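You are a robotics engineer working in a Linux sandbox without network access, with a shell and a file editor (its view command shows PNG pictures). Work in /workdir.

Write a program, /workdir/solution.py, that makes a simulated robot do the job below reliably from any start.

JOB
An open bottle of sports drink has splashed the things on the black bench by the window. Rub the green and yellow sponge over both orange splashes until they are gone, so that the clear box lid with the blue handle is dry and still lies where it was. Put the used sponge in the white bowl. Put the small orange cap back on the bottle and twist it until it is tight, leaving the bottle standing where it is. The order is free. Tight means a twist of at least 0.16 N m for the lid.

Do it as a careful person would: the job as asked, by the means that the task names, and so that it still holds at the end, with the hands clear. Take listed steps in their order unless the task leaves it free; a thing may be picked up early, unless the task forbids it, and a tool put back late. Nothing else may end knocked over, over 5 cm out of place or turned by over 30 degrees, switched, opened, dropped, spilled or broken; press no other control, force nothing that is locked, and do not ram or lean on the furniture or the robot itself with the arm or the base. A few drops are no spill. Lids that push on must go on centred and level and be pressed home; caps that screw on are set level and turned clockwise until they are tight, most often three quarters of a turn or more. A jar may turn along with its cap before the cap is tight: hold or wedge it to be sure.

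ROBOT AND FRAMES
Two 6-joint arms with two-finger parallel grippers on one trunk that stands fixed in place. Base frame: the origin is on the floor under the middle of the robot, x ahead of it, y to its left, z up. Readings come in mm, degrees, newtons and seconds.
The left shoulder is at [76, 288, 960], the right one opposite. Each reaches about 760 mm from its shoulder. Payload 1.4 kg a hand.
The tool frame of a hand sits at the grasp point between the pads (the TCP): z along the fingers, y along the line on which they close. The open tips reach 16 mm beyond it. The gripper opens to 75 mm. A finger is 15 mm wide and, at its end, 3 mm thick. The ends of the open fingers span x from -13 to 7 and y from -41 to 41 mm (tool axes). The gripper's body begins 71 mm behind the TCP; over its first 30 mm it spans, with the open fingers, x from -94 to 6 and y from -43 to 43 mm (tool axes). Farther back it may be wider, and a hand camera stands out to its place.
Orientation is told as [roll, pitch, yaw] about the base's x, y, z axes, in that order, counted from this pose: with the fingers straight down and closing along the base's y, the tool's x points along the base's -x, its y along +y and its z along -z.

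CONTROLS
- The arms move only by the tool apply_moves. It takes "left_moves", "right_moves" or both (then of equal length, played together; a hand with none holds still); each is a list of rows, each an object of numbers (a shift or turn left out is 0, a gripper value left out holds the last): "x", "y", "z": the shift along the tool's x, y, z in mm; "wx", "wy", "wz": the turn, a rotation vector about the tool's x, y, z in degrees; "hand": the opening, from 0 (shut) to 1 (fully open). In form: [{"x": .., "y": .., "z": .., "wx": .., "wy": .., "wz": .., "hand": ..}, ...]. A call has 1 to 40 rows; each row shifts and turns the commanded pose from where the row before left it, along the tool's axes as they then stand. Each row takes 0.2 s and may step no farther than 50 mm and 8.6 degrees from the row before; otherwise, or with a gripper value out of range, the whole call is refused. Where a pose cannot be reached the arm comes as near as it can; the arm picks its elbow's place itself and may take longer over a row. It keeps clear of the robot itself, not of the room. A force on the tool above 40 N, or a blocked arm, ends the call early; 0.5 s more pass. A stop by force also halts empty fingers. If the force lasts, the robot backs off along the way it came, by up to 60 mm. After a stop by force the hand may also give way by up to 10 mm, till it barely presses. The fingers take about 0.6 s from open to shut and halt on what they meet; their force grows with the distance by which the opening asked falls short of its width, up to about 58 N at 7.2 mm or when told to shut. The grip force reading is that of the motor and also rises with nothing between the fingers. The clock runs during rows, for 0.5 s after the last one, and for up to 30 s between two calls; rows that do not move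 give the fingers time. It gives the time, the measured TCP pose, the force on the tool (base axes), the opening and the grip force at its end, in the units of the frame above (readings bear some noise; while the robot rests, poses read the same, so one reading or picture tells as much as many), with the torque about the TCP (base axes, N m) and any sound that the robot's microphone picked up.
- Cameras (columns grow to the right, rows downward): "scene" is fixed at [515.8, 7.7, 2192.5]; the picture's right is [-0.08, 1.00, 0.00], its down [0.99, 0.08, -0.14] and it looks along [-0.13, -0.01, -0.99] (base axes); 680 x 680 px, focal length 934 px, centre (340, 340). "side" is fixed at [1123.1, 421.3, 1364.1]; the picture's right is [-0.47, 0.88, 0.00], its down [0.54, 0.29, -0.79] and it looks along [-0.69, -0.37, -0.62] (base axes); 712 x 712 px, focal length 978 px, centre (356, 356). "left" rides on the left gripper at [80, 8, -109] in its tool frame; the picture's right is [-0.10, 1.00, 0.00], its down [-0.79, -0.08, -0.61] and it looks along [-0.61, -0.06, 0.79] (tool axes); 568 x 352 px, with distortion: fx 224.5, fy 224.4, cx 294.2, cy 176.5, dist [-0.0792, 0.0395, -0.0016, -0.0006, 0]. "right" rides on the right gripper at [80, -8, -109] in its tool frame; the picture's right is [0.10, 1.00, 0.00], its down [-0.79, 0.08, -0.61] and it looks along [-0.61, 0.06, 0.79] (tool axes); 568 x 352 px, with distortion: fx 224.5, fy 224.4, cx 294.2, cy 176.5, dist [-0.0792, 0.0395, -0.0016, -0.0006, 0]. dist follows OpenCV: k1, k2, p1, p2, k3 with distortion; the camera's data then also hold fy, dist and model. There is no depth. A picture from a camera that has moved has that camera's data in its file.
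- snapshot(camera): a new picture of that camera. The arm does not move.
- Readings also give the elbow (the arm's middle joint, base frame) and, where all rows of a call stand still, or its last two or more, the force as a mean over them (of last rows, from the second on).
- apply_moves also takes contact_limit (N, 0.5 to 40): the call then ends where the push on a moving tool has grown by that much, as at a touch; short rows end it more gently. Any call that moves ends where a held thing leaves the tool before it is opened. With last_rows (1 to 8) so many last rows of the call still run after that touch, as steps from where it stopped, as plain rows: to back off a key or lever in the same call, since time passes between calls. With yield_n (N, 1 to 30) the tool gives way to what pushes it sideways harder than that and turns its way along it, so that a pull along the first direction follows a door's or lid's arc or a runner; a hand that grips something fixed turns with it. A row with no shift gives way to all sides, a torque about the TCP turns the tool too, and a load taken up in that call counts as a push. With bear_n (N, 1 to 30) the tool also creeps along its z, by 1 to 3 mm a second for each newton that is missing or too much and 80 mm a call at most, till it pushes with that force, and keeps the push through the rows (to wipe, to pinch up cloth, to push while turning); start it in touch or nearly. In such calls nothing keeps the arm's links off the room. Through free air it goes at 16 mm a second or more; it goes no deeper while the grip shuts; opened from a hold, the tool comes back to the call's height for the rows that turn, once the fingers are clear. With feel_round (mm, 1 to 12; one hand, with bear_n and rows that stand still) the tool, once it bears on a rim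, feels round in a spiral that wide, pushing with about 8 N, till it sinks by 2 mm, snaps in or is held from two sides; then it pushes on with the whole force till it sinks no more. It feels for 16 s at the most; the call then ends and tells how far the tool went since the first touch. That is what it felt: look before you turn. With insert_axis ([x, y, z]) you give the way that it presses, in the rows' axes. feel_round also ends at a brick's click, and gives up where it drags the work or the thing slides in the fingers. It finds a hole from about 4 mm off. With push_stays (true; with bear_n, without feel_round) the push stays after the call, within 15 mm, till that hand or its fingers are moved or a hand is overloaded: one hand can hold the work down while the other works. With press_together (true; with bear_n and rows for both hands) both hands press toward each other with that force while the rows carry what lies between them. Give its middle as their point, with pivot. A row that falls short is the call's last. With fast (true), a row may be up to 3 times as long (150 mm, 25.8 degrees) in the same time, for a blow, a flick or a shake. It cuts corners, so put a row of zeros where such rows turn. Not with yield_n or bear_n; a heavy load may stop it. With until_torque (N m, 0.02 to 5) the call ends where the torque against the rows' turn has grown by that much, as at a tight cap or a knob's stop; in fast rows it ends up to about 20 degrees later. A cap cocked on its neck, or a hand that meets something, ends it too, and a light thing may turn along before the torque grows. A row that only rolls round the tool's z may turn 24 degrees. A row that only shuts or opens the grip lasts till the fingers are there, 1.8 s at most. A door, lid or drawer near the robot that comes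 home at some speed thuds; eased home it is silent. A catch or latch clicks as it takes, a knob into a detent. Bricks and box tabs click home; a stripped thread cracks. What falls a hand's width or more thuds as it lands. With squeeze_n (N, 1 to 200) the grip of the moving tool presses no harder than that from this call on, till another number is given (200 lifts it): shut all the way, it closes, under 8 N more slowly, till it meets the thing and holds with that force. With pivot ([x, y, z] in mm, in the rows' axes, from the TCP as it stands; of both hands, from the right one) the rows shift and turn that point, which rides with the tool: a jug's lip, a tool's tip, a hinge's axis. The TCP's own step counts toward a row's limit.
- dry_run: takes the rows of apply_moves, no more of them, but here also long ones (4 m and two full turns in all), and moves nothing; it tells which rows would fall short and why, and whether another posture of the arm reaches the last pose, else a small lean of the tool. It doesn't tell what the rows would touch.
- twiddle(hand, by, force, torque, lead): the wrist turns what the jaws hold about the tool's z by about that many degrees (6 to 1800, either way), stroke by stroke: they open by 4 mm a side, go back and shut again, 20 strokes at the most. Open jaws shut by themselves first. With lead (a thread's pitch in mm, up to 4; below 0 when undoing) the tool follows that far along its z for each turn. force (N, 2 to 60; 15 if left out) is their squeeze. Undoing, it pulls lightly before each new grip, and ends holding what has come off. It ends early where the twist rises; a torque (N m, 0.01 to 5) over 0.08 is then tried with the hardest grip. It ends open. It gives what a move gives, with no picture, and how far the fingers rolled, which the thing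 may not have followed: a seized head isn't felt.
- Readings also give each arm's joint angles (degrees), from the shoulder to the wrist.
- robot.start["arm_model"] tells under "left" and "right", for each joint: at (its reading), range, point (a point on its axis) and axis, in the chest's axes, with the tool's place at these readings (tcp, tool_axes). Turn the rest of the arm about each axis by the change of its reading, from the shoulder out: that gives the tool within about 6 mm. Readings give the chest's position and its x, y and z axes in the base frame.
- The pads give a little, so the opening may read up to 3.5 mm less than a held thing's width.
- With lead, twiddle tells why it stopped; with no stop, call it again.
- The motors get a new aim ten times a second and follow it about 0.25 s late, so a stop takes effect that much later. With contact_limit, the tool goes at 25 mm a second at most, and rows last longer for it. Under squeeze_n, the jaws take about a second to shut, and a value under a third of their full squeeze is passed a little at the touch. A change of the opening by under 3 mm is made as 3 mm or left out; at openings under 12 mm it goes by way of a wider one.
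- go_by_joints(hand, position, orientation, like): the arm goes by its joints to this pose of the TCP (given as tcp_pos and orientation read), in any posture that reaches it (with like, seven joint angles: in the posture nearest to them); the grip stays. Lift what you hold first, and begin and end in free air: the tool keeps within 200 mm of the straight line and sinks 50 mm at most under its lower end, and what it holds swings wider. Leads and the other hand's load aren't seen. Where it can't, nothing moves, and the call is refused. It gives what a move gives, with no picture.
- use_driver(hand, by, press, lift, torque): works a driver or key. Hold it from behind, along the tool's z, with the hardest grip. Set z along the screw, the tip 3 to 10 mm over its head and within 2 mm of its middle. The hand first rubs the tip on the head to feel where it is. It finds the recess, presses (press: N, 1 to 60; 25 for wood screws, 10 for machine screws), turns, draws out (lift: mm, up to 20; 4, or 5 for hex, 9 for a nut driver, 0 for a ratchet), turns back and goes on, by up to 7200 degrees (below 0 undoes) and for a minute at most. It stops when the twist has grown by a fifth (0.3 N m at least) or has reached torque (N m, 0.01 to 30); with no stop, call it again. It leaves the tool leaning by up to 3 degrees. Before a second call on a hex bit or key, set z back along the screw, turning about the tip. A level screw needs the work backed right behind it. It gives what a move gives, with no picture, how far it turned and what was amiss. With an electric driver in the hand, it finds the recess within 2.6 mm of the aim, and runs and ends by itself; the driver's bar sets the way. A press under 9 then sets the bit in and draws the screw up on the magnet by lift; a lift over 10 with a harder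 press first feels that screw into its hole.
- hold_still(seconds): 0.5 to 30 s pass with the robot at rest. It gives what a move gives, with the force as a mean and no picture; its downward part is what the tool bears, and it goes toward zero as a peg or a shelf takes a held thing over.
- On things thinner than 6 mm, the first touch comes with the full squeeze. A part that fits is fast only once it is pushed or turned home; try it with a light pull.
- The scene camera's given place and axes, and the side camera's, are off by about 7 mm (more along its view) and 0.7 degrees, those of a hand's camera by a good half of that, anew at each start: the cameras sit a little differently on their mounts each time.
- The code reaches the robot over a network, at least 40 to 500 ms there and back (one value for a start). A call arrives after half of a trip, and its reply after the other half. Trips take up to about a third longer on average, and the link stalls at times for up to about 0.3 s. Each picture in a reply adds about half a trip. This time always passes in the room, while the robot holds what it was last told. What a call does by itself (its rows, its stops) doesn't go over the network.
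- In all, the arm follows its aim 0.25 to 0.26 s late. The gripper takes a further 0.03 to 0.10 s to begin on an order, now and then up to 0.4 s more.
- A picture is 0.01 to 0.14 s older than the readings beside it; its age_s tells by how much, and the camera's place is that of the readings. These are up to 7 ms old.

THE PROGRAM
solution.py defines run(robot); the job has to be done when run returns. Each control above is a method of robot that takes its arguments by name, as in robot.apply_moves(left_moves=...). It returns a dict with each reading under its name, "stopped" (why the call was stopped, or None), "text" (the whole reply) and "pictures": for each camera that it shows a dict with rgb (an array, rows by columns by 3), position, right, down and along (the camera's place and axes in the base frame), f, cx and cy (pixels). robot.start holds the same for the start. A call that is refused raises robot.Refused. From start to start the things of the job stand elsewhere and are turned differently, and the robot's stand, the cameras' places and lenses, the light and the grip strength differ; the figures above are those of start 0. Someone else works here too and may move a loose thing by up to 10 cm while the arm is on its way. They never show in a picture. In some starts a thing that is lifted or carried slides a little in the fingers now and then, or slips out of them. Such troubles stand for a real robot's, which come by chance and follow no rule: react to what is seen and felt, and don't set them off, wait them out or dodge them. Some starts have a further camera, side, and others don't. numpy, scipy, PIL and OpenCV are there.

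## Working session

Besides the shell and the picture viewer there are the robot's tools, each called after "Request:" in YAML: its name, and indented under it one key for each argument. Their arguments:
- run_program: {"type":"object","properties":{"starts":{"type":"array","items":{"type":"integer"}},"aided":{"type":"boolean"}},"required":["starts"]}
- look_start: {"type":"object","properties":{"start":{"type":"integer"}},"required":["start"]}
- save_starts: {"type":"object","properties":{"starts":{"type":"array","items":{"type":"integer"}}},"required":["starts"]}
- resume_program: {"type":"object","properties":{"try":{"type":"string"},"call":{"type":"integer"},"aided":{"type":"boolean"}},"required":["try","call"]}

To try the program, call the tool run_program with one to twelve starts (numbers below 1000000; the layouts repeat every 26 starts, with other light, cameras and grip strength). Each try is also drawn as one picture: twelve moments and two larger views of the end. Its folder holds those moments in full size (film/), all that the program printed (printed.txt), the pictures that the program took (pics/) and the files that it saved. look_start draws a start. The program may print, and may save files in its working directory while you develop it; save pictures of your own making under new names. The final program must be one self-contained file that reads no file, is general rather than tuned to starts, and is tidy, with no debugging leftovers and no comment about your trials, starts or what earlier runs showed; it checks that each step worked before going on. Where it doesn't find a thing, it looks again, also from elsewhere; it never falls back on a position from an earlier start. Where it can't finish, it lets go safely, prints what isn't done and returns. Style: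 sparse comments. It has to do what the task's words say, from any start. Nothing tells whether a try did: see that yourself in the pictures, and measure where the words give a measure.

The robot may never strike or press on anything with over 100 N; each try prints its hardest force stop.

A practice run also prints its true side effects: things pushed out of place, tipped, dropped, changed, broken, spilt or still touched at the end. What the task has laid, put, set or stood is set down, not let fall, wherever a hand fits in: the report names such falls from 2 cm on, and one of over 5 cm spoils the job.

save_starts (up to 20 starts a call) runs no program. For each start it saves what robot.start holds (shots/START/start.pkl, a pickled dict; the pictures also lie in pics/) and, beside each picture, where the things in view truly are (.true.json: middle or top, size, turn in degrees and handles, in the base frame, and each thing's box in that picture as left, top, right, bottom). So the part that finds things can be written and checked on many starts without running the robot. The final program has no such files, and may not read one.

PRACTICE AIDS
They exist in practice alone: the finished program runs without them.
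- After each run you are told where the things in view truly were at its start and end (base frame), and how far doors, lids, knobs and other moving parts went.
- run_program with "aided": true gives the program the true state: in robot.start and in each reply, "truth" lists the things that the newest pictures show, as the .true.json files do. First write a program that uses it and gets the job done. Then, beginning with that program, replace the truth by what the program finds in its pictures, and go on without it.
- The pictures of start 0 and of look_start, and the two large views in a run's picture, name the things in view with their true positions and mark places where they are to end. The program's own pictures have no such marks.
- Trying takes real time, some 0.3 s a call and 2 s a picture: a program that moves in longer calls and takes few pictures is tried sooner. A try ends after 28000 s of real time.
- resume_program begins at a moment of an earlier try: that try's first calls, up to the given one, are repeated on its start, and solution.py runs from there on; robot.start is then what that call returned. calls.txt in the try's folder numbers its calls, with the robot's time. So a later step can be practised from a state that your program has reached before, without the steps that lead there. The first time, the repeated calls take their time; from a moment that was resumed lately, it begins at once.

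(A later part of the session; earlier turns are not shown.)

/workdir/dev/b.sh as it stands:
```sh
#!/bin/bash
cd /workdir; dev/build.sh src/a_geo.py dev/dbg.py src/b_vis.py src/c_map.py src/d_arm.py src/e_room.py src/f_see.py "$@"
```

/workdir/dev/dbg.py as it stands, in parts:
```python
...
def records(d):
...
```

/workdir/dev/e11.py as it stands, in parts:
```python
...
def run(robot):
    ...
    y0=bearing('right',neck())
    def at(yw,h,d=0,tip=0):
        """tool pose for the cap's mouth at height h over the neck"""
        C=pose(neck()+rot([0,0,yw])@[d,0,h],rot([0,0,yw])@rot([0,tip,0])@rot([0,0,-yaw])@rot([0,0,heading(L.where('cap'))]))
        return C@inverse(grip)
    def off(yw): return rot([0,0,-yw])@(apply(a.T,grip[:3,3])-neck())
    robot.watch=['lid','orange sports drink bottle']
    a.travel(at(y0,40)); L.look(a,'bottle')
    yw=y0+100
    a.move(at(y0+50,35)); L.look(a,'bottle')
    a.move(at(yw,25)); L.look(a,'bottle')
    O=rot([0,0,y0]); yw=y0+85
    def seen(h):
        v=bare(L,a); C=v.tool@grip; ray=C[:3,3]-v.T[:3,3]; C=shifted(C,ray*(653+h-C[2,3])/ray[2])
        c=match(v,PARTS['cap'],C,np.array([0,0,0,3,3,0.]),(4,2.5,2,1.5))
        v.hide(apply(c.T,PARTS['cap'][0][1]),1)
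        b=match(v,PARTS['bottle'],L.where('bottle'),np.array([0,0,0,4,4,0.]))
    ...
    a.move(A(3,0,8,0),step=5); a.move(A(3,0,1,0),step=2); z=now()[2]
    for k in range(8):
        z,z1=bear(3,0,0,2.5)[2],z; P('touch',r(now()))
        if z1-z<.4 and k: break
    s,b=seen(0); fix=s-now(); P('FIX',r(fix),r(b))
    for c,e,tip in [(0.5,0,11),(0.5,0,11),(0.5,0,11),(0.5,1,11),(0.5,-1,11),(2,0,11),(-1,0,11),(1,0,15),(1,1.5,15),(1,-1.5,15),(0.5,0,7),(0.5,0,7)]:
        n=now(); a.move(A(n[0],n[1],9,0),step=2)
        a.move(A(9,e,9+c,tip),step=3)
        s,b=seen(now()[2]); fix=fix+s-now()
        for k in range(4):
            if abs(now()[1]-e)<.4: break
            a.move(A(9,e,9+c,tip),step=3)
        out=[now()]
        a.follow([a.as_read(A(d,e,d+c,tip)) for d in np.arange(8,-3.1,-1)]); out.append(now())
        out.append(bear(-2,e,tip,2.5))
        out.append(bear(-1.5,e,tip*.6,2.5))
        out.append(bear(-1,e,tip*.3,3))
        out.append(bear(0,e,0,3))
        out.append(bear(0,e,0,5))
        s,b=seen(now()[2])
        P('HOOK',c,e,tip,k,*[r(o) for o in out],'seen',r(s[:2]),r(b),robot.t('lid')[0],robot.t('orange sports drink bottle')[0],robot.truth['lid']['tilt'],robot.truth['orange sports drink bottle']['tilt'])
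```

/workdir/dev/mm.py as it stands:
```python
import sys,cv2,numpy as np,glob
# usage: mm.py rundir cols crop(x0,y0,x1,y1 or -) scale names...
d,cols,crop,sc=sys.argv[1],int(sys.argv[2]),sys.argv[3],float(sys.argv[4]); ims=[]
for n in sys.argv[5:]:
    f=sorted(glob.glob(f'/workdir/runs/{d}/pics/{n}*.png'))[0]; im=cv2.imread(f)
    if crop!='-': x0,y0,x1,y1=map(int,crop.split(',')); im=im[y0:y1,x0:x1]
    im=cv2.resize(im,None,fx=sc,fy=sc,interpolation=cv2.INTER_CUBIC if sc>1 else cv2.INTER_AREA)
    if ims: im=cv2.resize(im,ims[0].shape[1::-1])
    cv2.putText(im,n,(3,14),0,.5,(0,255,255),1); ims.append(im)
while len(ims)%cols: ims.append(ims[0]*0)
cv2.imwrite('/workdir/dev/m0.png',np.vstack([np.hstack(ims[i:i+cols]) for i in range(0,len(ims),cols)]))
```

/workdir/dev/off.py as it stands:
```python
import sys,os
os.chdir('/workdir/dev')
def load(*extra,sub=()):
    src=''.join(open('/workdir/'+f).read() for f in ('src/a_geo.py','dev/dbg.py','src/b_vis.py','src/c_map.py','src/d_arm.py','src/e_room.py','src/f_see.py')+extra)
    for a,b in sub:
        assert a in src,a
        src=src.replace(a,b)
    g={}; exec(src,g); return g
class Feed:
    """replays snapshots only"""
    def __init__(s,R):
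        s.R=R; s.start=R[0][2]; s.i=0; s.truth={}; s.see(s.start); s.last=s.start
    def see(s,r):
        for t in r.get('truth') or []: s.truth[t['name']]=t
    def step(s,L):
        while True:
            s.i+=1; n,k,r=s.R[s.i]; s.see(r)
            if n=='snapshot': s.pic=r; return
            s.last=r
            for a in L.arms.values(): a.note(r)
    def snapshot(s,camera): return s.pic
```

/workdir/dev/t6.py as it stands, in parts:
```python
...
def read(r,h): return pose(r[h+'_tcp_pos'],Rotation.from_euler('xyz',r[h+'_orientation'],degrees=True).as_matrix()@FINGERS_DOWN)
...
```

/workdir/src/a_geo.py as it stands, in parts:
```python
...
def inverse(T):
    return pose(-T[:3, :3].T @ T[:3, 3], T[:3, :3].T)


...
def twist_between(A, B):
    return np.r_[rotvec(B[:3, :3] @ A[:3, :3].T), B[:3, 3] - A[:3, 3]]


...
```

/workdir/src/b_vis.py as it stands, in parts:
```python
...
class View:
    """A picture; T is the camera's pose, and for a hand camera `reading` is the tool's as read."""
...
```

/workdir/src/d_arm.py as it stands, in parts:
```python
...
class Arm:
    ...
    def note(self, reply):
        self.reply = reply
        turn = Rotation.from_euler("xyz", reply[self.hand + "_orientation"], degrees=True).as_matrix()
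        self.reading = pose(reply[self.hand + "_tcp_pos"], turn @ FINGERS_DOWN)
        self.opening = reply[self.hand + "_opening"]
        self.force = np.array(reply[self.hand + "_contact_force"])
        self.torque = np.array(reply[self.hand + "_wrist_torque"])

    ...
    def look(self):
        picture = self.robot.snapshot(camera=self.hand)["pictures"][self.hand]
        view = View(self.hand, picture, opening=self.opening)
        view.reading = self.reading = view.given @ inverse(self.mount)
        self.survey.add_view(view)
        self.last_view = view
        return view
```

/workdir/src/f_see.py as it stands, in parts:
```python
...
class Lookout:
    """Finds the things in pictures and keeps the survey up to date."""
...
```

Request:
resume_program:
  try: "010_start0"
  call: 36
  aided: true

```text
start 0: the program ran to its end; ended at 265 s after 150 calls; force stops 0; side effects: sports drink/cap is still touched; picture: runs/014_start0/film.png
truly, at the start (base frame, mm): sponge middle [398.0, 100.0, 456.0]; plastic bowl middle [446.0, -58.0, 463.0], turned 85.0 degrees; orange sports drink bottle middle [400.0, -244.0, 546.0], turned -19.0 degrees; lid middle [530.0, -200.0, 447.0], turned 90.0 degrees
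truly, at the end (base frame, mm): sponge middle [398.0, 100.0, 456.0]; plastic bowl middle [446.0, -58.0, 463.0], turned 85.0 degrees; orange sports drink bottle middle [398.0, -244.0, 547.0], turned -19.0 degrees; lid middle [401.0, -233.0, 660.0], turned -132.0 degrees; bench box carry handle middle [483.0, 330.0, 458.0], turned to -0.0 degrees (shut 0.0, open 92.0); box lid middle [470.0, 330.0, 447.0], turned 90.0 degrees; bench box right latch middle [297.0, 650.0, 559.0], turned to 148.0 degrees (shut 0.0, open 150.0)
truly, parts that move: bench box carry handle turns from 0 (shut) to 92 (open) degrees: -0 at the start, -0 to -0 on the way, -0 at the end; bench box right latch turns from 0 (shut) to 150 (open) degrees: 148 at the start, 148 to 148 on the way, 148 at the end
```

```bash
cd /workdir && grep "^HOOK\|^FIX\|^touch" $(ls -d runs/*|tail -1)/log.txt | sed 's/\.0,/,/g; s/\.0\]/]/g; s/  */ /g'
```

```text
touch [ 2.6 -0.5 1.2]
touch [3.2 0.7 1.5]
FIX [-2. 1.1 -1.4] [1.2 0.4]
HOOK 0.5 0 11 0 [12. 0.1 8.9] [-0.6 -0. 0.4] [-0.4 -0.3 0.2] [ 0.4 -0.9 0.8] [ 0.5 -0. 1.2] [ 0.6 -0.9 1.5] [ 0.5 -1. 1. ] seen [1.8 0.1] [ 1.1 -0.7] [401, -242, 659] [400, -244, 546] 1 0
HOOK 0.5 0 11 0 [10.2 -0. 9. ] [ 1.1 -0.2 0.9] [ 1.2 -1.1 0.2] [ 1. -0.9 1. ] [ 1.4 -1.3 1.3] [ 1.4 -1.3 1.9] [ 0.8 -1. 1.1] seen [2.5 0.2] [ 1.1 -0.2] [402, -242, 659] [400, -244, 546] 1 0
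HOOK 0.5 0 11 3 [9.2 0.4 9.4] [ 0.9 -0.2 1.6] [0.3 0.2 1.2] [ 0.9 -0.6 1.5] [ 1.3 -1.1 1.9] [ 1.4 -1.2 2.4] [ 0.8 -0.4 1.8] seen [2.7 0.1] [ 1. -0.2] [402, -242, 660] [400, -244, 546] 1 0
HOOK 0.5 1 11 0 [11.2 1.2 9.4] [2. 0.9 2.7] [1.9 0.9 2.4] [2.5 0.9 2.9] [ 2.7 -0. 2.7] [2.4 0.7 3.7] [2.1 0.8 3.1] seen [3.7 1.1] [0.5 0.4] [402, -239, 660] [400, -244, 546] 2 0
HOOK 0.5 -1 11 3 [ 9.3 -0.1 9.6] [ 1.8 -0.6 3.2] [ 1.7 -0.3 3.4] [ 2.2 -0.4 3.6] [ 2.2 -0.9 3.6] [ 2.3 -0.4 4.1] [ 1.9 -0.7 3.8] seen [ 3.3 -0.3] [ 0.6 -0.6] [402, -240, 660] [400, -244, 546] 2 0
HOOK 2 0 11 3 [ 9.4 1. 11.6] [2.5 0.9 4.6] [1.9 0.5 4.8] [2.4 0.8 4.8] [2.3 1.3 4.6] [2.6 0.9 5.1] [2.1 0.4 4.3] seen [3.6 1.5] [ 0.6 -0.5] [401, -238, 660] [400, -244, 546] 2 0
HOOK -1 0 11 3 [9. 0.7 7.5] [5.8 0.3 3.9] [4.2 0.3 3.9] [5.5 0.1 4.5] [ 4.5 -0.2 5.1] [3.9 0.8 6.1] [3.3 0.3 5.3] seen [6. 0.2] [-1.4 0.9] [402, -237, 660] [399, -244, 547] 2 0
HOOK 1 0 15 0 [11.7 -0.1 10. ] [3.1 0.4 5.5] [-0.5 -0.5 5.9] [ 4.8 -0.3 5.9] [ 4.9 -0.5 5.9] [ 3.7 -0. 7. ] [3.9 0.2 6.4] seen [ 6.8 -1.3] [-1.2 3.4] [402, -237, 660] [399, -243, 547] 3 1
HOOK 1 1.5 15 3 [ 9.8 3.1 10.9] [5.7 3. 6.9] [1.5 2.6 7.9] [4.6 3.2 7.2] [4.9 2.4 6.7] [4.4 2.4 7.3] [4.6 2.4 6.7] seen [4.6 3.8] [-0.2 -0.2] [401, -233, 660] [399, -244, 546] 3 0
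HOOK 1 -1.5 15 3 [ 7.3 1.7 10. ] [6.2 1.2 7.1] [2.5 1.1 8. ] [6. 1. 7.7] [5.6 0.9 7.5] [5.5 1.2 8.5] [4.6 1.2 7.7] seen [6.1 1.6] [-1.4 -0.4] [402, -234, 660] [399, -244, 547] 3 0
HOOK 0.5 0 7 0 [10.1 -0.4 10.1] [7.5 0.3 7.1] [6.6 0.2 7.7] [5.2 0.8 8.3] [3.7 0.5 8.9] [3. 0.7 9.2] [4.3 0.4 8.5] seen [7. 0.6] [-2.2 1.3] [402, -234, 660] [399, -244, 547] 3 0
HOOK 0.5 0 7 1 [ 9.5 -0.2 10.2] [7.2 0.8 7. ] [5.8 0.6 7.6] [4.6 0.8 8.7] [2.5 0.9 9.2] [3. 0.4 9.6] [3.4 0.9 9. ] seen [6.2 1.2] [-2.3 0.8] [401, -233, 660] [398, -244, 547] 3 0
```

```bash
cd /workdir && grep -B1 "^HOOK" -B2 runs/014_start0/log.txt | grep " r 3" | cut -c1-200; ls runs/014_start0/pics | grep right.png | sed -n '1p;3p;4p;16p;26p'; python dev/mm.py 014_start0 4 240,90,380,210 3 $(ls runs/014_start0/pics | grep right.png | sed -n '2p;3p;4p;10p;16p;20p;25p;26p' | cut -c1-3)
```

```text
#50  r 3  t86 [401 -250.3 674] [0.3 -22.1 106.8] F [0.5 0.4 7.3] M [-0.08 0.06 0.06] op 30.4 34.7  (401,-242,659,-132,1) (400,-244,546,-19,0) 
#60  r 3  t100 [401 -249.4 673.7] [0 -22 107] F [0.5 -0.5 7.2] M [-0.04 0.1 0.02] op 30.4 35.6  (402,-242,659,-132,1) (400,-244,546,-19,0) 
#74  r 3  t118 [400.8 -248.6 674] [0.1 -22 107.1] F [-1.1 -1.6 7.8] M [-0.06 0.06 0.06] op 30.4 35.3  (402,-242,660,-132,1) (400,-244,546,-19,0) 
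#84  r 3  t132 [400.9 -246.4 674.4] [-0.4 -21.9 107.4] F [-0.8 0.1 5.5] M [-0.07 0.01 0.03] op 30.4 34.9  (402,-239,660,-132,2) (400,-244,546,-19,0) 
#98  r 3  t150 [400.8 -248.3 674.3] [-0.6 -22.1 107.3] F [0.2 0.1 5.6] M [-0.07 0.06 0] op 30.4 34.4  (402,-240,660,-132,2) (400,-244,546,-19,0) 
#112  r 3  t168 [400.4 -245.6 674] [-0.6 -22.1 107.4] F [-1.2 0.2 6.9] M [-0.07 0.04 0.03] op 30.4 34.4  (401,-238,660,-132,2) (400,-244,546,-19,0) 
#126  r 3  t186 [400.8 -245 674.4] [-0.8 -22 107.5] F [-2.1 0 5.7] M [-0.08 0.04 -0.01] op 30.4 34.9  (402,-237,660,-132,2) (399,-244,547,-19,0) 
#136  r 3  t200 [400.9 -243.3 674.5] [-0.8 -21.9 107.4] F [0.2 -0.5 6.7] M [-0.02 0.05 0.04] op 30.4 34.7  (402,-237,660,-132,3) (399,-243,547,-19,1) 
#150  r 3  t218 [400 -240.9 674.1] [-0.8 -22.2 107.7] F [-0.1 0.6 5.4] M [-0.1 -0.02 0.02] op 30.4 35.3  (401,-233,660,-131,3) (399,-244,546,-19,0) 
#164  r 3  t238 [400.2 -242.8 674.2] [-1.1 -22.3 107.8] F [0.1 0.4 6.7] M [-0.06 0.08 0.01] op 30.4 35.2  (402,-234,660,-131,3) (399,-244,547,-19,0) 
#174  r 3  t251 [399.8 -241.5 674.2] [-0.9 -22.1 107.6] F [-1.4 0 5.2] M [-0.07 -0.01 0] op 30.4 34.7  (402,-234,660,-132,3) (398,-244,547,-19,0) 
#185  r 3  t265 [398.6 -240.4 674.4] [-0.7 -22.2 107.5] F [-0.7 -0.1 5.6] M [-0.01 0 0] op 30.4 35.2  (401,-233,660,-132,3) (398,-244,547,-19,0) 
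047_right.png
057_right.png
065_right.png
154_right.png
219_right.png
```

View /workdir/dev/m0.png

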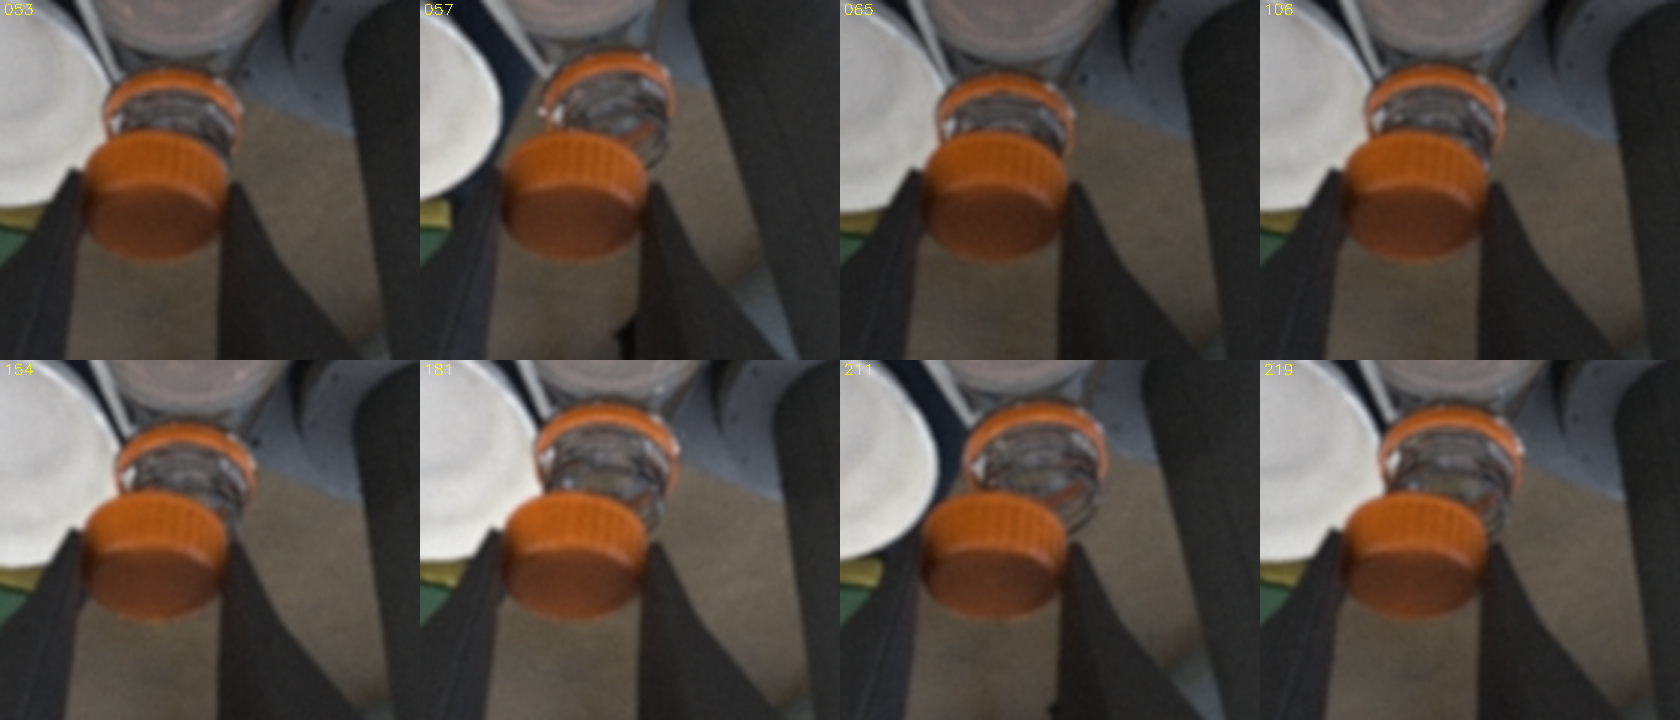

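```bash
cd /workdir/dev; python - <<'EOF'
from off import *
globals().update({k:v for k,v in load().items() if not k.startswith('__')})
R=records('014_start0'); F=Feed(R); L=Lookout(F); a=L.arms['right']
for i in range(1,120):
    n,k,r=R[i]
    if n=='snapshot' and k['camera']=='right':
        before=a.reading; F.pic=r; a.look(); print(i,np.round(twist_between(before,a.reading),2),r['pictures']['right'].get('age_s'),r.get('time'))
    elif 'right_tcp_pos' in r: a.note(r)
print({k:v for k,v in R[36][2]['pictures']['right'].items() if k not in('rgb','png')})
EOF
```

```text
4 [ 0.01 -0.03  0.03 -0.23  0.5  -0.33] 0.029 None
6 [-0.03  0.05  0.05  0.01  0.39 -0.28] 0.046 None
9 [-0.07  0.04  0.04  0.29  0.2  -0.01] 0.022 None
11 [-0.08 -0.01  0.01  1.5   0.25 -0.29] 0.044 None
13 [ 0.04 -0.02  0.03 -0.2   0.85 -0.27] 0.044 None
15 [ 0.03  0.02 -0.01 -0.26  0.39 -0.32] 0.023 None
18 [-0.02 -0.06 -0.    0.22  0.84 -1.02] 0.022 None
20 [-0.01 -0.03  0.06 -0.54  0.73 -0.38] 0.038 None
24 [ 0.03 -0.02  0.01 -0.57  0.63 -0.06] 0.043 None
27 [ 0.03  0.02  0.01 -0.59  0.75 -0.25] 0.021 None
32 [-0.06 -0.04 -0.09  0.13 -0.23 -0.14] 0.046 None
34 [-0.01 -0.03 -0.    1.06  0.17 -0.65] 0.033 None
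36 [-0.09 -0.04  0.06  1.51  1.01 -0.23] 0.039 None
41 [-0.02 -0.09  0.05  1.52  0.86 -0.56] 0.033 None
44 [-0.07 -0.1   0.02  1.83  0.83 -0.53] 0.02 None
51 [-0.08 -0.11  0.04  1.39  0.97 -0.59] 0.036 None
54 [-0.03 -0.1   0.06  2.1   1.04 -0.37] 0.045 None
61 [-0.06 -0.11  0.02  1.94  0.84 -0.27] 0.048 None
64 [-0.02 -0.11  0.03  2.81  1.4  -0.26] 0.035 None
75 [-0.08 -0.07 -0.01  1.98  0.6  -0.68] 0.035 None
78 [-0.08 -0.11  0.03  1.44  1.21 -0.87] 0.017 None
85 [-0.06 -0.07  0.01  1.52  0.89 -0.8 ] 0.024 None
88 [-0.03 -0.08  0.03  1.91  0.91 -0.81] 0.049 None
99 [-0.05 -0.06  0.07  1.47  0.88 -0.49] 0.046 None
102 [-0.03 -0.09 -0.    1.89  1.14 -0.71] 0.024 None
113 [-0.08 -0.11  0.06  1.66  0.79 -0.47] 0.038 None
116 [-0.01 -0.1  -0.03  1.5   0.68 -0.59] 0.026 None
{'position': array([ 464.7, -344.1,  766.7]), 'right': array([-0.8178, -0.5739, -0.0449]), 'down': array([-0.3184,  0.3862,  0.8657]), 'along': array([-0.4795,  0.7222, -0.4985]), 'f': 224.5, 'cx': 294.2, 'cy': 176.5, 'fy': 224.4, 'dist': array([-0.0792,  0.0395, -0.0016, -0.0006,  0.    ]), 'model': 'radial', 'age_s': 0.039}
```

```bash
cd /workdir && python - <<'EOF'
p='src/d_arm.py'; s=open(p).read()
s=s.replace('''        view = View(self.hand, picture, opening=self.opening)
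        view.reading = self.reading = view.given @ inverse(self.mount)
''','''        view = View(self.hand, picture, self.reading, self.opening)
        view.given = self.reading @ self.mount
''')
open(p,'w').write(s)
p='dev/off.py'
EOF
cd dev; python t15.py | tail -1; cd ..; sed -i 's/s,b=seen(now()\[2\]); fix=fix+s-now()/s,b=seen(now()[2]); fix[:2]+=(s-now())[:2]/; s/np.arange(8,-3.1,-1)/np.arange(8,-4.1,-1)/' dev/e11.py; dev/b.sh dev/e11.py
```

```text
[-0.58 -0.24 -0.05] [1.14 0.32 1.12]
852 solution.py
```

Request:
resume_program:
  try: "010_start0"
  call: 36
  aided: true

```text
start 0: the program crashed; ended at 63 s after 0 calls; force stops 0; side effects: sports drink/cap is still touched; picture: runs/015_start0/film.png
truly, at the start (base frame, mm): sponge middle [398.0, 100.0, 456.0]; plastic bowl middle [446.0, -58.0, 463.0], turned 85.0 degrees; orange sports drink bottle middle [400.0, -244.0, 546.0], turned -19.0 degrees; lid middle [530.0, -200.0, 447.0], turned 90.0 degrees
truly, at the end (base frame, mm): sponge middle [398.0, 100.0, 456.0]; plastic bowl middle [446.0, -58.0, 463.0], turned 85.0 degrees; orange sports drink bottle middle [400.0, -244.0, 546.0], turned -19.0 degrees; lid middle [400.0, -242.0, 682.0], turned -119.0 degrees; bench box carry handle middle [483.0, 330.0, 458.0], turned to -0.0 degrees (shut 0.0, open 92.0); box lid middle [470.0, 330.0, 447.0], turned 90.0 degrees; bench box right latch middle [297.0, 650.0, 559.0], turned to 148.0 degrees (shut 0.0, open 150.0)
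truly, parts that move: bench box carry handle turns from 0 (shut) to 92 (open) degrees: -0 at the start, -0 to -0 on the way, -0 at the end; bench box right latch turns from 0 (shut) to 150 (open) degrees: 148 at the start, 148 to 148 on the way, 148 at the end
Traceback (most recent call last):
  File "solution.py", line 800, in run
    a.move(G(0.5),step=5); a.settle(G(0.5),1.5,2); L.look(a,'cap'); a.settle(G(0.5),1.5,2)
                                                   ~~~~~~^^^^^^^^^
  File "solution.py", line 757, in look
    return self.observe(self.picture(arm), names or PARTS)
                        ~~~~~~~~~~~~^^^^^
  File "solution.py", line 697, in picture
    view = arm.look()
  File "solution.py", line 611, in look
    picture = self.robot.snapshot(camera=self.hand)["pictures"][self.hand]
              ~~~~~~~~~~~~~~~~~~~^^^^^^^^^^^^^^^^^^
  File "solution.py", line 143, in call
    assert s.old[s.n][0]==name,(s.n,name,s.old[s.n][0]); r=s.old[s.n][2]
           ^^^^^^^^^^^^^^^^^^^
AssertionError: (22, 'snapshot', 'apply_moves')
```

```bash
cd /workdir && grep "^HOOK\|^FIX\|^touch" $(ls -d runs/*|tail -1)/log.txt | sed 's/\.0,/,/g; s/\.0\]/]/g; s/  */ /g'
```

```text
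(no output)
```

```bash
cd /workdir && sed -i '1d' dev/e11.py && sed -i 's/    yw=y0+100/    yw=y0+85/' dev/e11.py && dev/b.sh dev/e11.py
```

```text
851 solution.py
```

Request:
run_program:
  starts: [0,16]
  aided: true

```text
start 0: the program ran to its end; ended at 283 s after 188 calls; force stops 0; side effects: sports drink/cap is still touched; picture: runs/016_start0/film.png
truly, at the start (base frame, mm): sponge middle [398.0, 100.0, 456.0]; plastic bowl middle [446.0, -58.0, 463.0], turned 85.0 degrees; orange sports drink bottle middle [400.0, -244.0, 546.0], turned -19.0 degrees; lid middle [530.0, -200.0, 447.0], turned 90.0 degrees
truly, at the end (base frame, mm): sponge middle [398.0, 100.0, 456.0]; plastic bowl middle [446.0, -58.0, 463.0], turned 85.0 degrees; orange sports drink bottle middle [375.0, -246.0, 546.0], turned -19.0 degrees; lid middle [401.0, -246.0, 659.0], turned -146.0 degrees; bench box carry handle middle [483.0, 330.0, 458.0], turned to -0.0 degrees (shut 0.0, open 92.0); box lid middle [470.0, 330.0, 447.0], turned 90.0 degrees
truly, parts that move: bench box carry handle turns from 0 (shut) to 92 (open) degrees: -0 at the start, -0 to -0 on the way, -0 at the end; bench box right latch turns from 0 (shut) to 150 (open) degrees: 148 at the start, 148 to 148 on the way, 148 at the end

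start 16: the program ran to its end; ended at 288 s after 184 calls; force stops 0; side effects: sports drink/cap is still touched; picture: runs/016_start16/film.png
truly, at the start (base frame, mm): sponge middle [395.0, 55.0, 456.0]; plastic bowl middle [435.0, -116.0, 463.0], turned 12.0 degrees; orange sports drink bottle middle [437.0, -364.0, 546.0], turned -129.0 degrees; lid middle [530.0, -250.0, 447.0], turned 90.0 degrees
truly, at the end (base frame, mm): sponge middle [395.0, 55.0, 456.0]; plastic bowl middle [435.0, -116.0, 463.0], turned 12.0 degrees; orange sports drink bottle middle [414.0, -362.0, 546.0], turned -130.0 degrees; lid middle [441.0, -365.0, 660.0], turned 146.0 degrees; bench box right latch middle [297.0, 600.0, 559.0], turned to 148.0 degrees (shut 0.0, open 150.0); bench box carry handle middle [483.0, 280.0, 458.0], turned to -0.0 degrees (shut 0.0, open 92.0); box lid middle [470.0, 280.0, 447.0], turned 90.0 degrees
truly, parts that move: bench box carry handle turns from 0 (shut) to 92 (open) degrees: -0 at the start, -0 to -0 on the way, -0 at the end; bench box right latch turns from 0 (shut) to 150 (open) degrees: 148 at the start, 148 to 148 on the way, 148 at the end
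```

```bash
cd /workdir && for d in $(ls -d runs/*|tail -2); do grep "^HOOK\|^FIX\|^touch" $d/log.txt | sed 's/\.0,/,/g; s/\.0\]/]/g; s/  */ /g'; done
```

```text
touch [3.5 0.1 0.9]
touch [ 3.5 -0.9 1. ]
FIX [-0.6 1.9 -1.2] [ 0.3 -0.5]
HOOK 0.5 0 11 1 [12.1 0. 9.9] [-1.8 -1.3 -4.3] [-0.8 0. -4.6] [ 0.2 -0.7 -4.8] [ 1.9 -1.5 -5.3] [-2.9 -0.7 -5.4] [-2.9 0. -5.9] seen [ 0.1 -0.5] [-2.6 1.1] [397, -244, 653] [397, -244, 547] 0 0
HOOK 0.5 0 11 1 [ 6.9 -0.1 8.4] [-1.8 -1.5 -1.8] [-0.3 -0.3 -4. ] [-2.1 -1.3 -4.1] [ 0.8 0. -4.7] [-4.6 -1.1 -4.7] [-3.7 -0.6 -5.5] seen [-16.5 0.8] [0.3 0.6] [383, -244, 653] [383, -245, 547] 0 0
HOOK 0.5 0 11 3 [7.8 0.5 8.9] [-3.3 -1. -3. ] [-3. -0.3 -3.2] [-1.9 -0.9 -1.7] [-1.4 -1.1 -0.7] [-1.6 -0.6 0.4] [-2. -0.4 -0.5] seen [-1.3 -3.7] [3.1 0.4] [402, -247, 659] [375, -246, 546] 1 0
HOOK 0.5 1 11 1 [ 8.6 0.8 10.1] [-4.3 0.6 -2.7] [-4. 0.9 -3.1] [-2.8 0.1 -1.6] [-2.9 0.2 -0.8] [-2.8 1.4 0.6] [-3.4 0.1 -0.4] seen [-0.3 -3.6] [0. 0.] [400, -247, 659] [375, -246, 546] 1 0
HOOK 0.5 -1 11 2 [ 8. -1.2 9.3] [-4.5 -1.4 -2.8] [-4. -1.1 -2.9] [-3. -2. -1.7] [-2.9 -2.2 -0.7] [-2.8 -1.7 0.6] [-3.3 -0.9 -0. ] seen [-2.6 2.6] [ 3.3 -1.4] [401, -243, 659] [375, -246, 546] 1 0
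HOOK 2 0 11 2 [ 8.6 0.3 11.5] [-5. -0.5 -1.5] [-4.2 0.1 -2.7] [-3.3 -0.8 -1.4] [-3.3 -0.3 -0.4] [-3.2 -1. 0.5] [-3.4 -0.5 0.1] seen [-0. -4.9] [0. 0.] [401, -249, 659] [375, -246, 547] 1 0
HOOK -1 0 11 3 [10.7 -0.3 8.8] [-2.2 -1. -1.6] [-2.9 0.2 -1.9] [-1.1 -0.2 -0.2] [-1.5 -0.9 0.9] [-1.4 -0.1 2.1] [-1.8 -0.8 1.4] seen [-2. 3.2] [ 4.3 -0.3] [402, -239, 659] [375, -246, 546] 1 0
HOOK 1 0 15 3 [ 9.1 -0.3 10.2] [-5.3 -0.9 -2. ] [-4.4 0.3 -2.4] [-3.5 -0.9 -0.8] [-3.5 -0.8 0.6] [-3.4 -0.7 1.8] [-4. 0.6 1.2] seen [0.5 6.2] [0. 0.] [400, -238, 659] [375, -246, 546] 1 0
HOOK 1 1.5 15 2 [ 7.8 1.3 10. ] [-4.8 1.2 -1.1] [-2.2 1.4 -1.9] [-1.7 0.7 -0.6] [-1.2 0.4 0.6] [-1.4 0.7 2.1] [-2.2 0.2 1.5] seen [-4. 6.6] [1.9 1.7] [397, -234, 659] [375, -246, 546] 1 0
HOOK 1 -1.5 15 3 [10.1 -1.4 11.2] [-5.1 -1.4 -2. ] [-4.3 -1. -2.1] [-3.5 -1.4 -0.7] [-3.4 -1.4 0.6] [-3.2 -1.3 2. ] [-3.9 -1.1 1.5] seen [-2.7 -4.5] [2.8 0.4] [401, -246, 659] [375, -246, 546] 1 0
HOOK 0.5 0 7 1 [13.9 0.3 11.6] [-3.2 0.6 -0.2] [-3.5 -0.5 -0.2] [-2.7 1.1 0.7] [-2.8 0.2 1.5] [-2.8 0.1 1.8] [-2.9 -0.4 1.5] seen [-0.4 2.6] [ 1. -0.4] [400, -240, 659] [375, -246, 547] 1 0
HOOK 0.5 0 7 3 [7.1 1. 9.3] [-2.3 0.6 -0.2] [-1.8 0.9 -0.2] [-2. 0.9 0.9] [-1.9 1.4 2. ] [-2.2 0.8 2.1] [-2.6 1. 1.4] seen [-2.5 -3.9] [2.9 0.4] [401, -246, 659] [375, -246, 546] 1 0
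touch [ 3.4 -0.2 -0.6]
touch [ 3.1 1. -0.8]
FIX [-0.3 -2.8 0.4] [-0.2 1.3]
HOOK 0.5 0 11 3 [10.1 0.1 10.2] [-0.5 -0.4 -3.5] [-0.2 0.6 -5.6] [ 1.3 0.8 -5.4] [ 0.8 -0.4 -5.5] [-1.8 0.5 -5.6] [-2.1 1.1 -6.9] seen [-0.7 0.5] [-2.5 1.5] [434, -363, 653] [435, -363, 547] 1 0
HOOK 0.5 0 11 0 [12.3 0.2 9.2] [-0.9 -0.1 -2.5] [-0.3 0.4 -2.2] [-0.4 0.1 -1.2] [-0.4 1. -0.4] [-0.3 0.4 0.3] [-0.5 0.7 0. ] seen [10. 2.] [-13.2 -0.9] [434, -363, 660] [423, -363, 546] 2 0
HOOK 0.5 0 11 0 [10.3 -0.3 8.6] [-0.1 1.1 -2.4] [-1.2 -0.5 -2.7] [-0.1 0.5 -1.2] [ 0.3 0.5 -0.3] [0. 0.5 0.6] [-0.7 0.9 -0.5] seen [9.2 2.2] [-14. -1.4] [433, -363, 660] [423, -363, 546] 2 0
HOOK 0.5 1 11 1 [8.7 0.8 7.5] [-0.3 1.2 -2. ] [-1. 0.2 -2.6] [-0. 0.7 -1.5] [ 0.2 0.4 -0.8] [-0.1 0.4 0.4] [-0.7 0.7 -0.3] seen [8.1 3. ] [-13.9 -0.9] [432, -362, 660] [423, -363, 546] 2 0
HOOK 0.5 -1 11 3 [8.8 0.5 8.1] [-0.4 0.2 -2.2] [-1.2 0.3 -2.1] [-0.1 -0.1 -1. ] [-0.5 -0. -0.2] [-0.6 0.3 0.5] [-1.2 -0.4 -0.4] seen [2.8 1. ] [-14.1 -2.2] [426, -363, 660] [423, -363, 546] 1 0
HOOK 2 0 11 1 [10.4 0.2 9.9] [-2.4 0.4 -2.2] [-1.3 -0.3 -3.1] [-0.5 -0.4 -1.8] [-0.8 -0.1 -1. ] [-0.7 0.1 -0.1] [-1.6 0. -1.1] seen [13. 3.6] [-14. -1.2] [437, -363, 659] [423, -363, 546] 1 0
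HOOK -1 0 11 3 [8.5 0.6 5.6] [ 2.7 0.5 -2.2] [ 2.8 0.4 -2.5] [ 3.8 0.8 -1.3] [ 3.7 0.6 -0.7] [3.6 0.2 0.1] [ 3.2 -0.1 -0.2] seen [9.9 3.1] [-13.7 -2.3] [433, -362, 660] [423, -363, 546] 1 0
HOOK 1 0 15 1 [8.9 0.3 7.3] [-0.5 -1. 0.2] [ 1.9 -1.4 0.4] [ 2.3 -0.6 1.3] [ 2. -1.6 2.1] [ 1.9 -0.7 3. ] [1.4 0.1 2.7] seen [ 4.5 -2.1] [-13.8 -0.2] [428, -363, 659] [423, -363, 546] 1 0
HOOK 1 1.5 15 1 [7.5 1.3 8.6] [3.2 0.8 1.2] [ 4. -0.5 1.5] [4.4 0.6 1.9] [ 4.2 -0.5 2.3] [4. 0.4 3.2] [ 3. -0.8 3.1] seen [7.3 0.7] [-14.4 -1. ] [431, -360, 660] [423, -363, 547] 1 0
HOOK 1 -1.5 15 3 [ 7.6 -1.5 7.5] [-0.2 -1.6 -1.7] [-0.3 -1.3 -1.9] [ 1.9 -1.6 -2.2] [ 0.1 -1.4 -2.5] [-3.3 -1.6 -2.6] [-4. -1.4 -3.7] seen [-19.2 -6.2] [1. 2.7] [420, -362, 653] [420, -362, 547] 1 0
HOOK 0.5 0 7 3 [10.4 0.3 9. ] [-0. 0.4 -3.7] [ 0.4 -1. -4.6] [ 1.6 0.7 -4.2] [ 1.4 -0.7 -3.8] [ 1.4 -0.4 -3.2] [ 0.4 -0.8 -4.9] seen [ 3.8 -11.3] [0. 0.] [440, -373, 652] [414, -362, 545] 2 0
HOOK 0.5 0 7 1 [3.6 0.1 6.6] [ 1.6 -1.2 0.4] [ 1.1 -0.2 0.6] [ 1.5 -1.2 1.9] [1.3 0.1 2.5] [ 1. -1.2 3.1] [0.1 0.5 2.4] seen [ 3. -1.5] [0. 0.] [441, -365, 660] [414, -362, 546] 2 0
```

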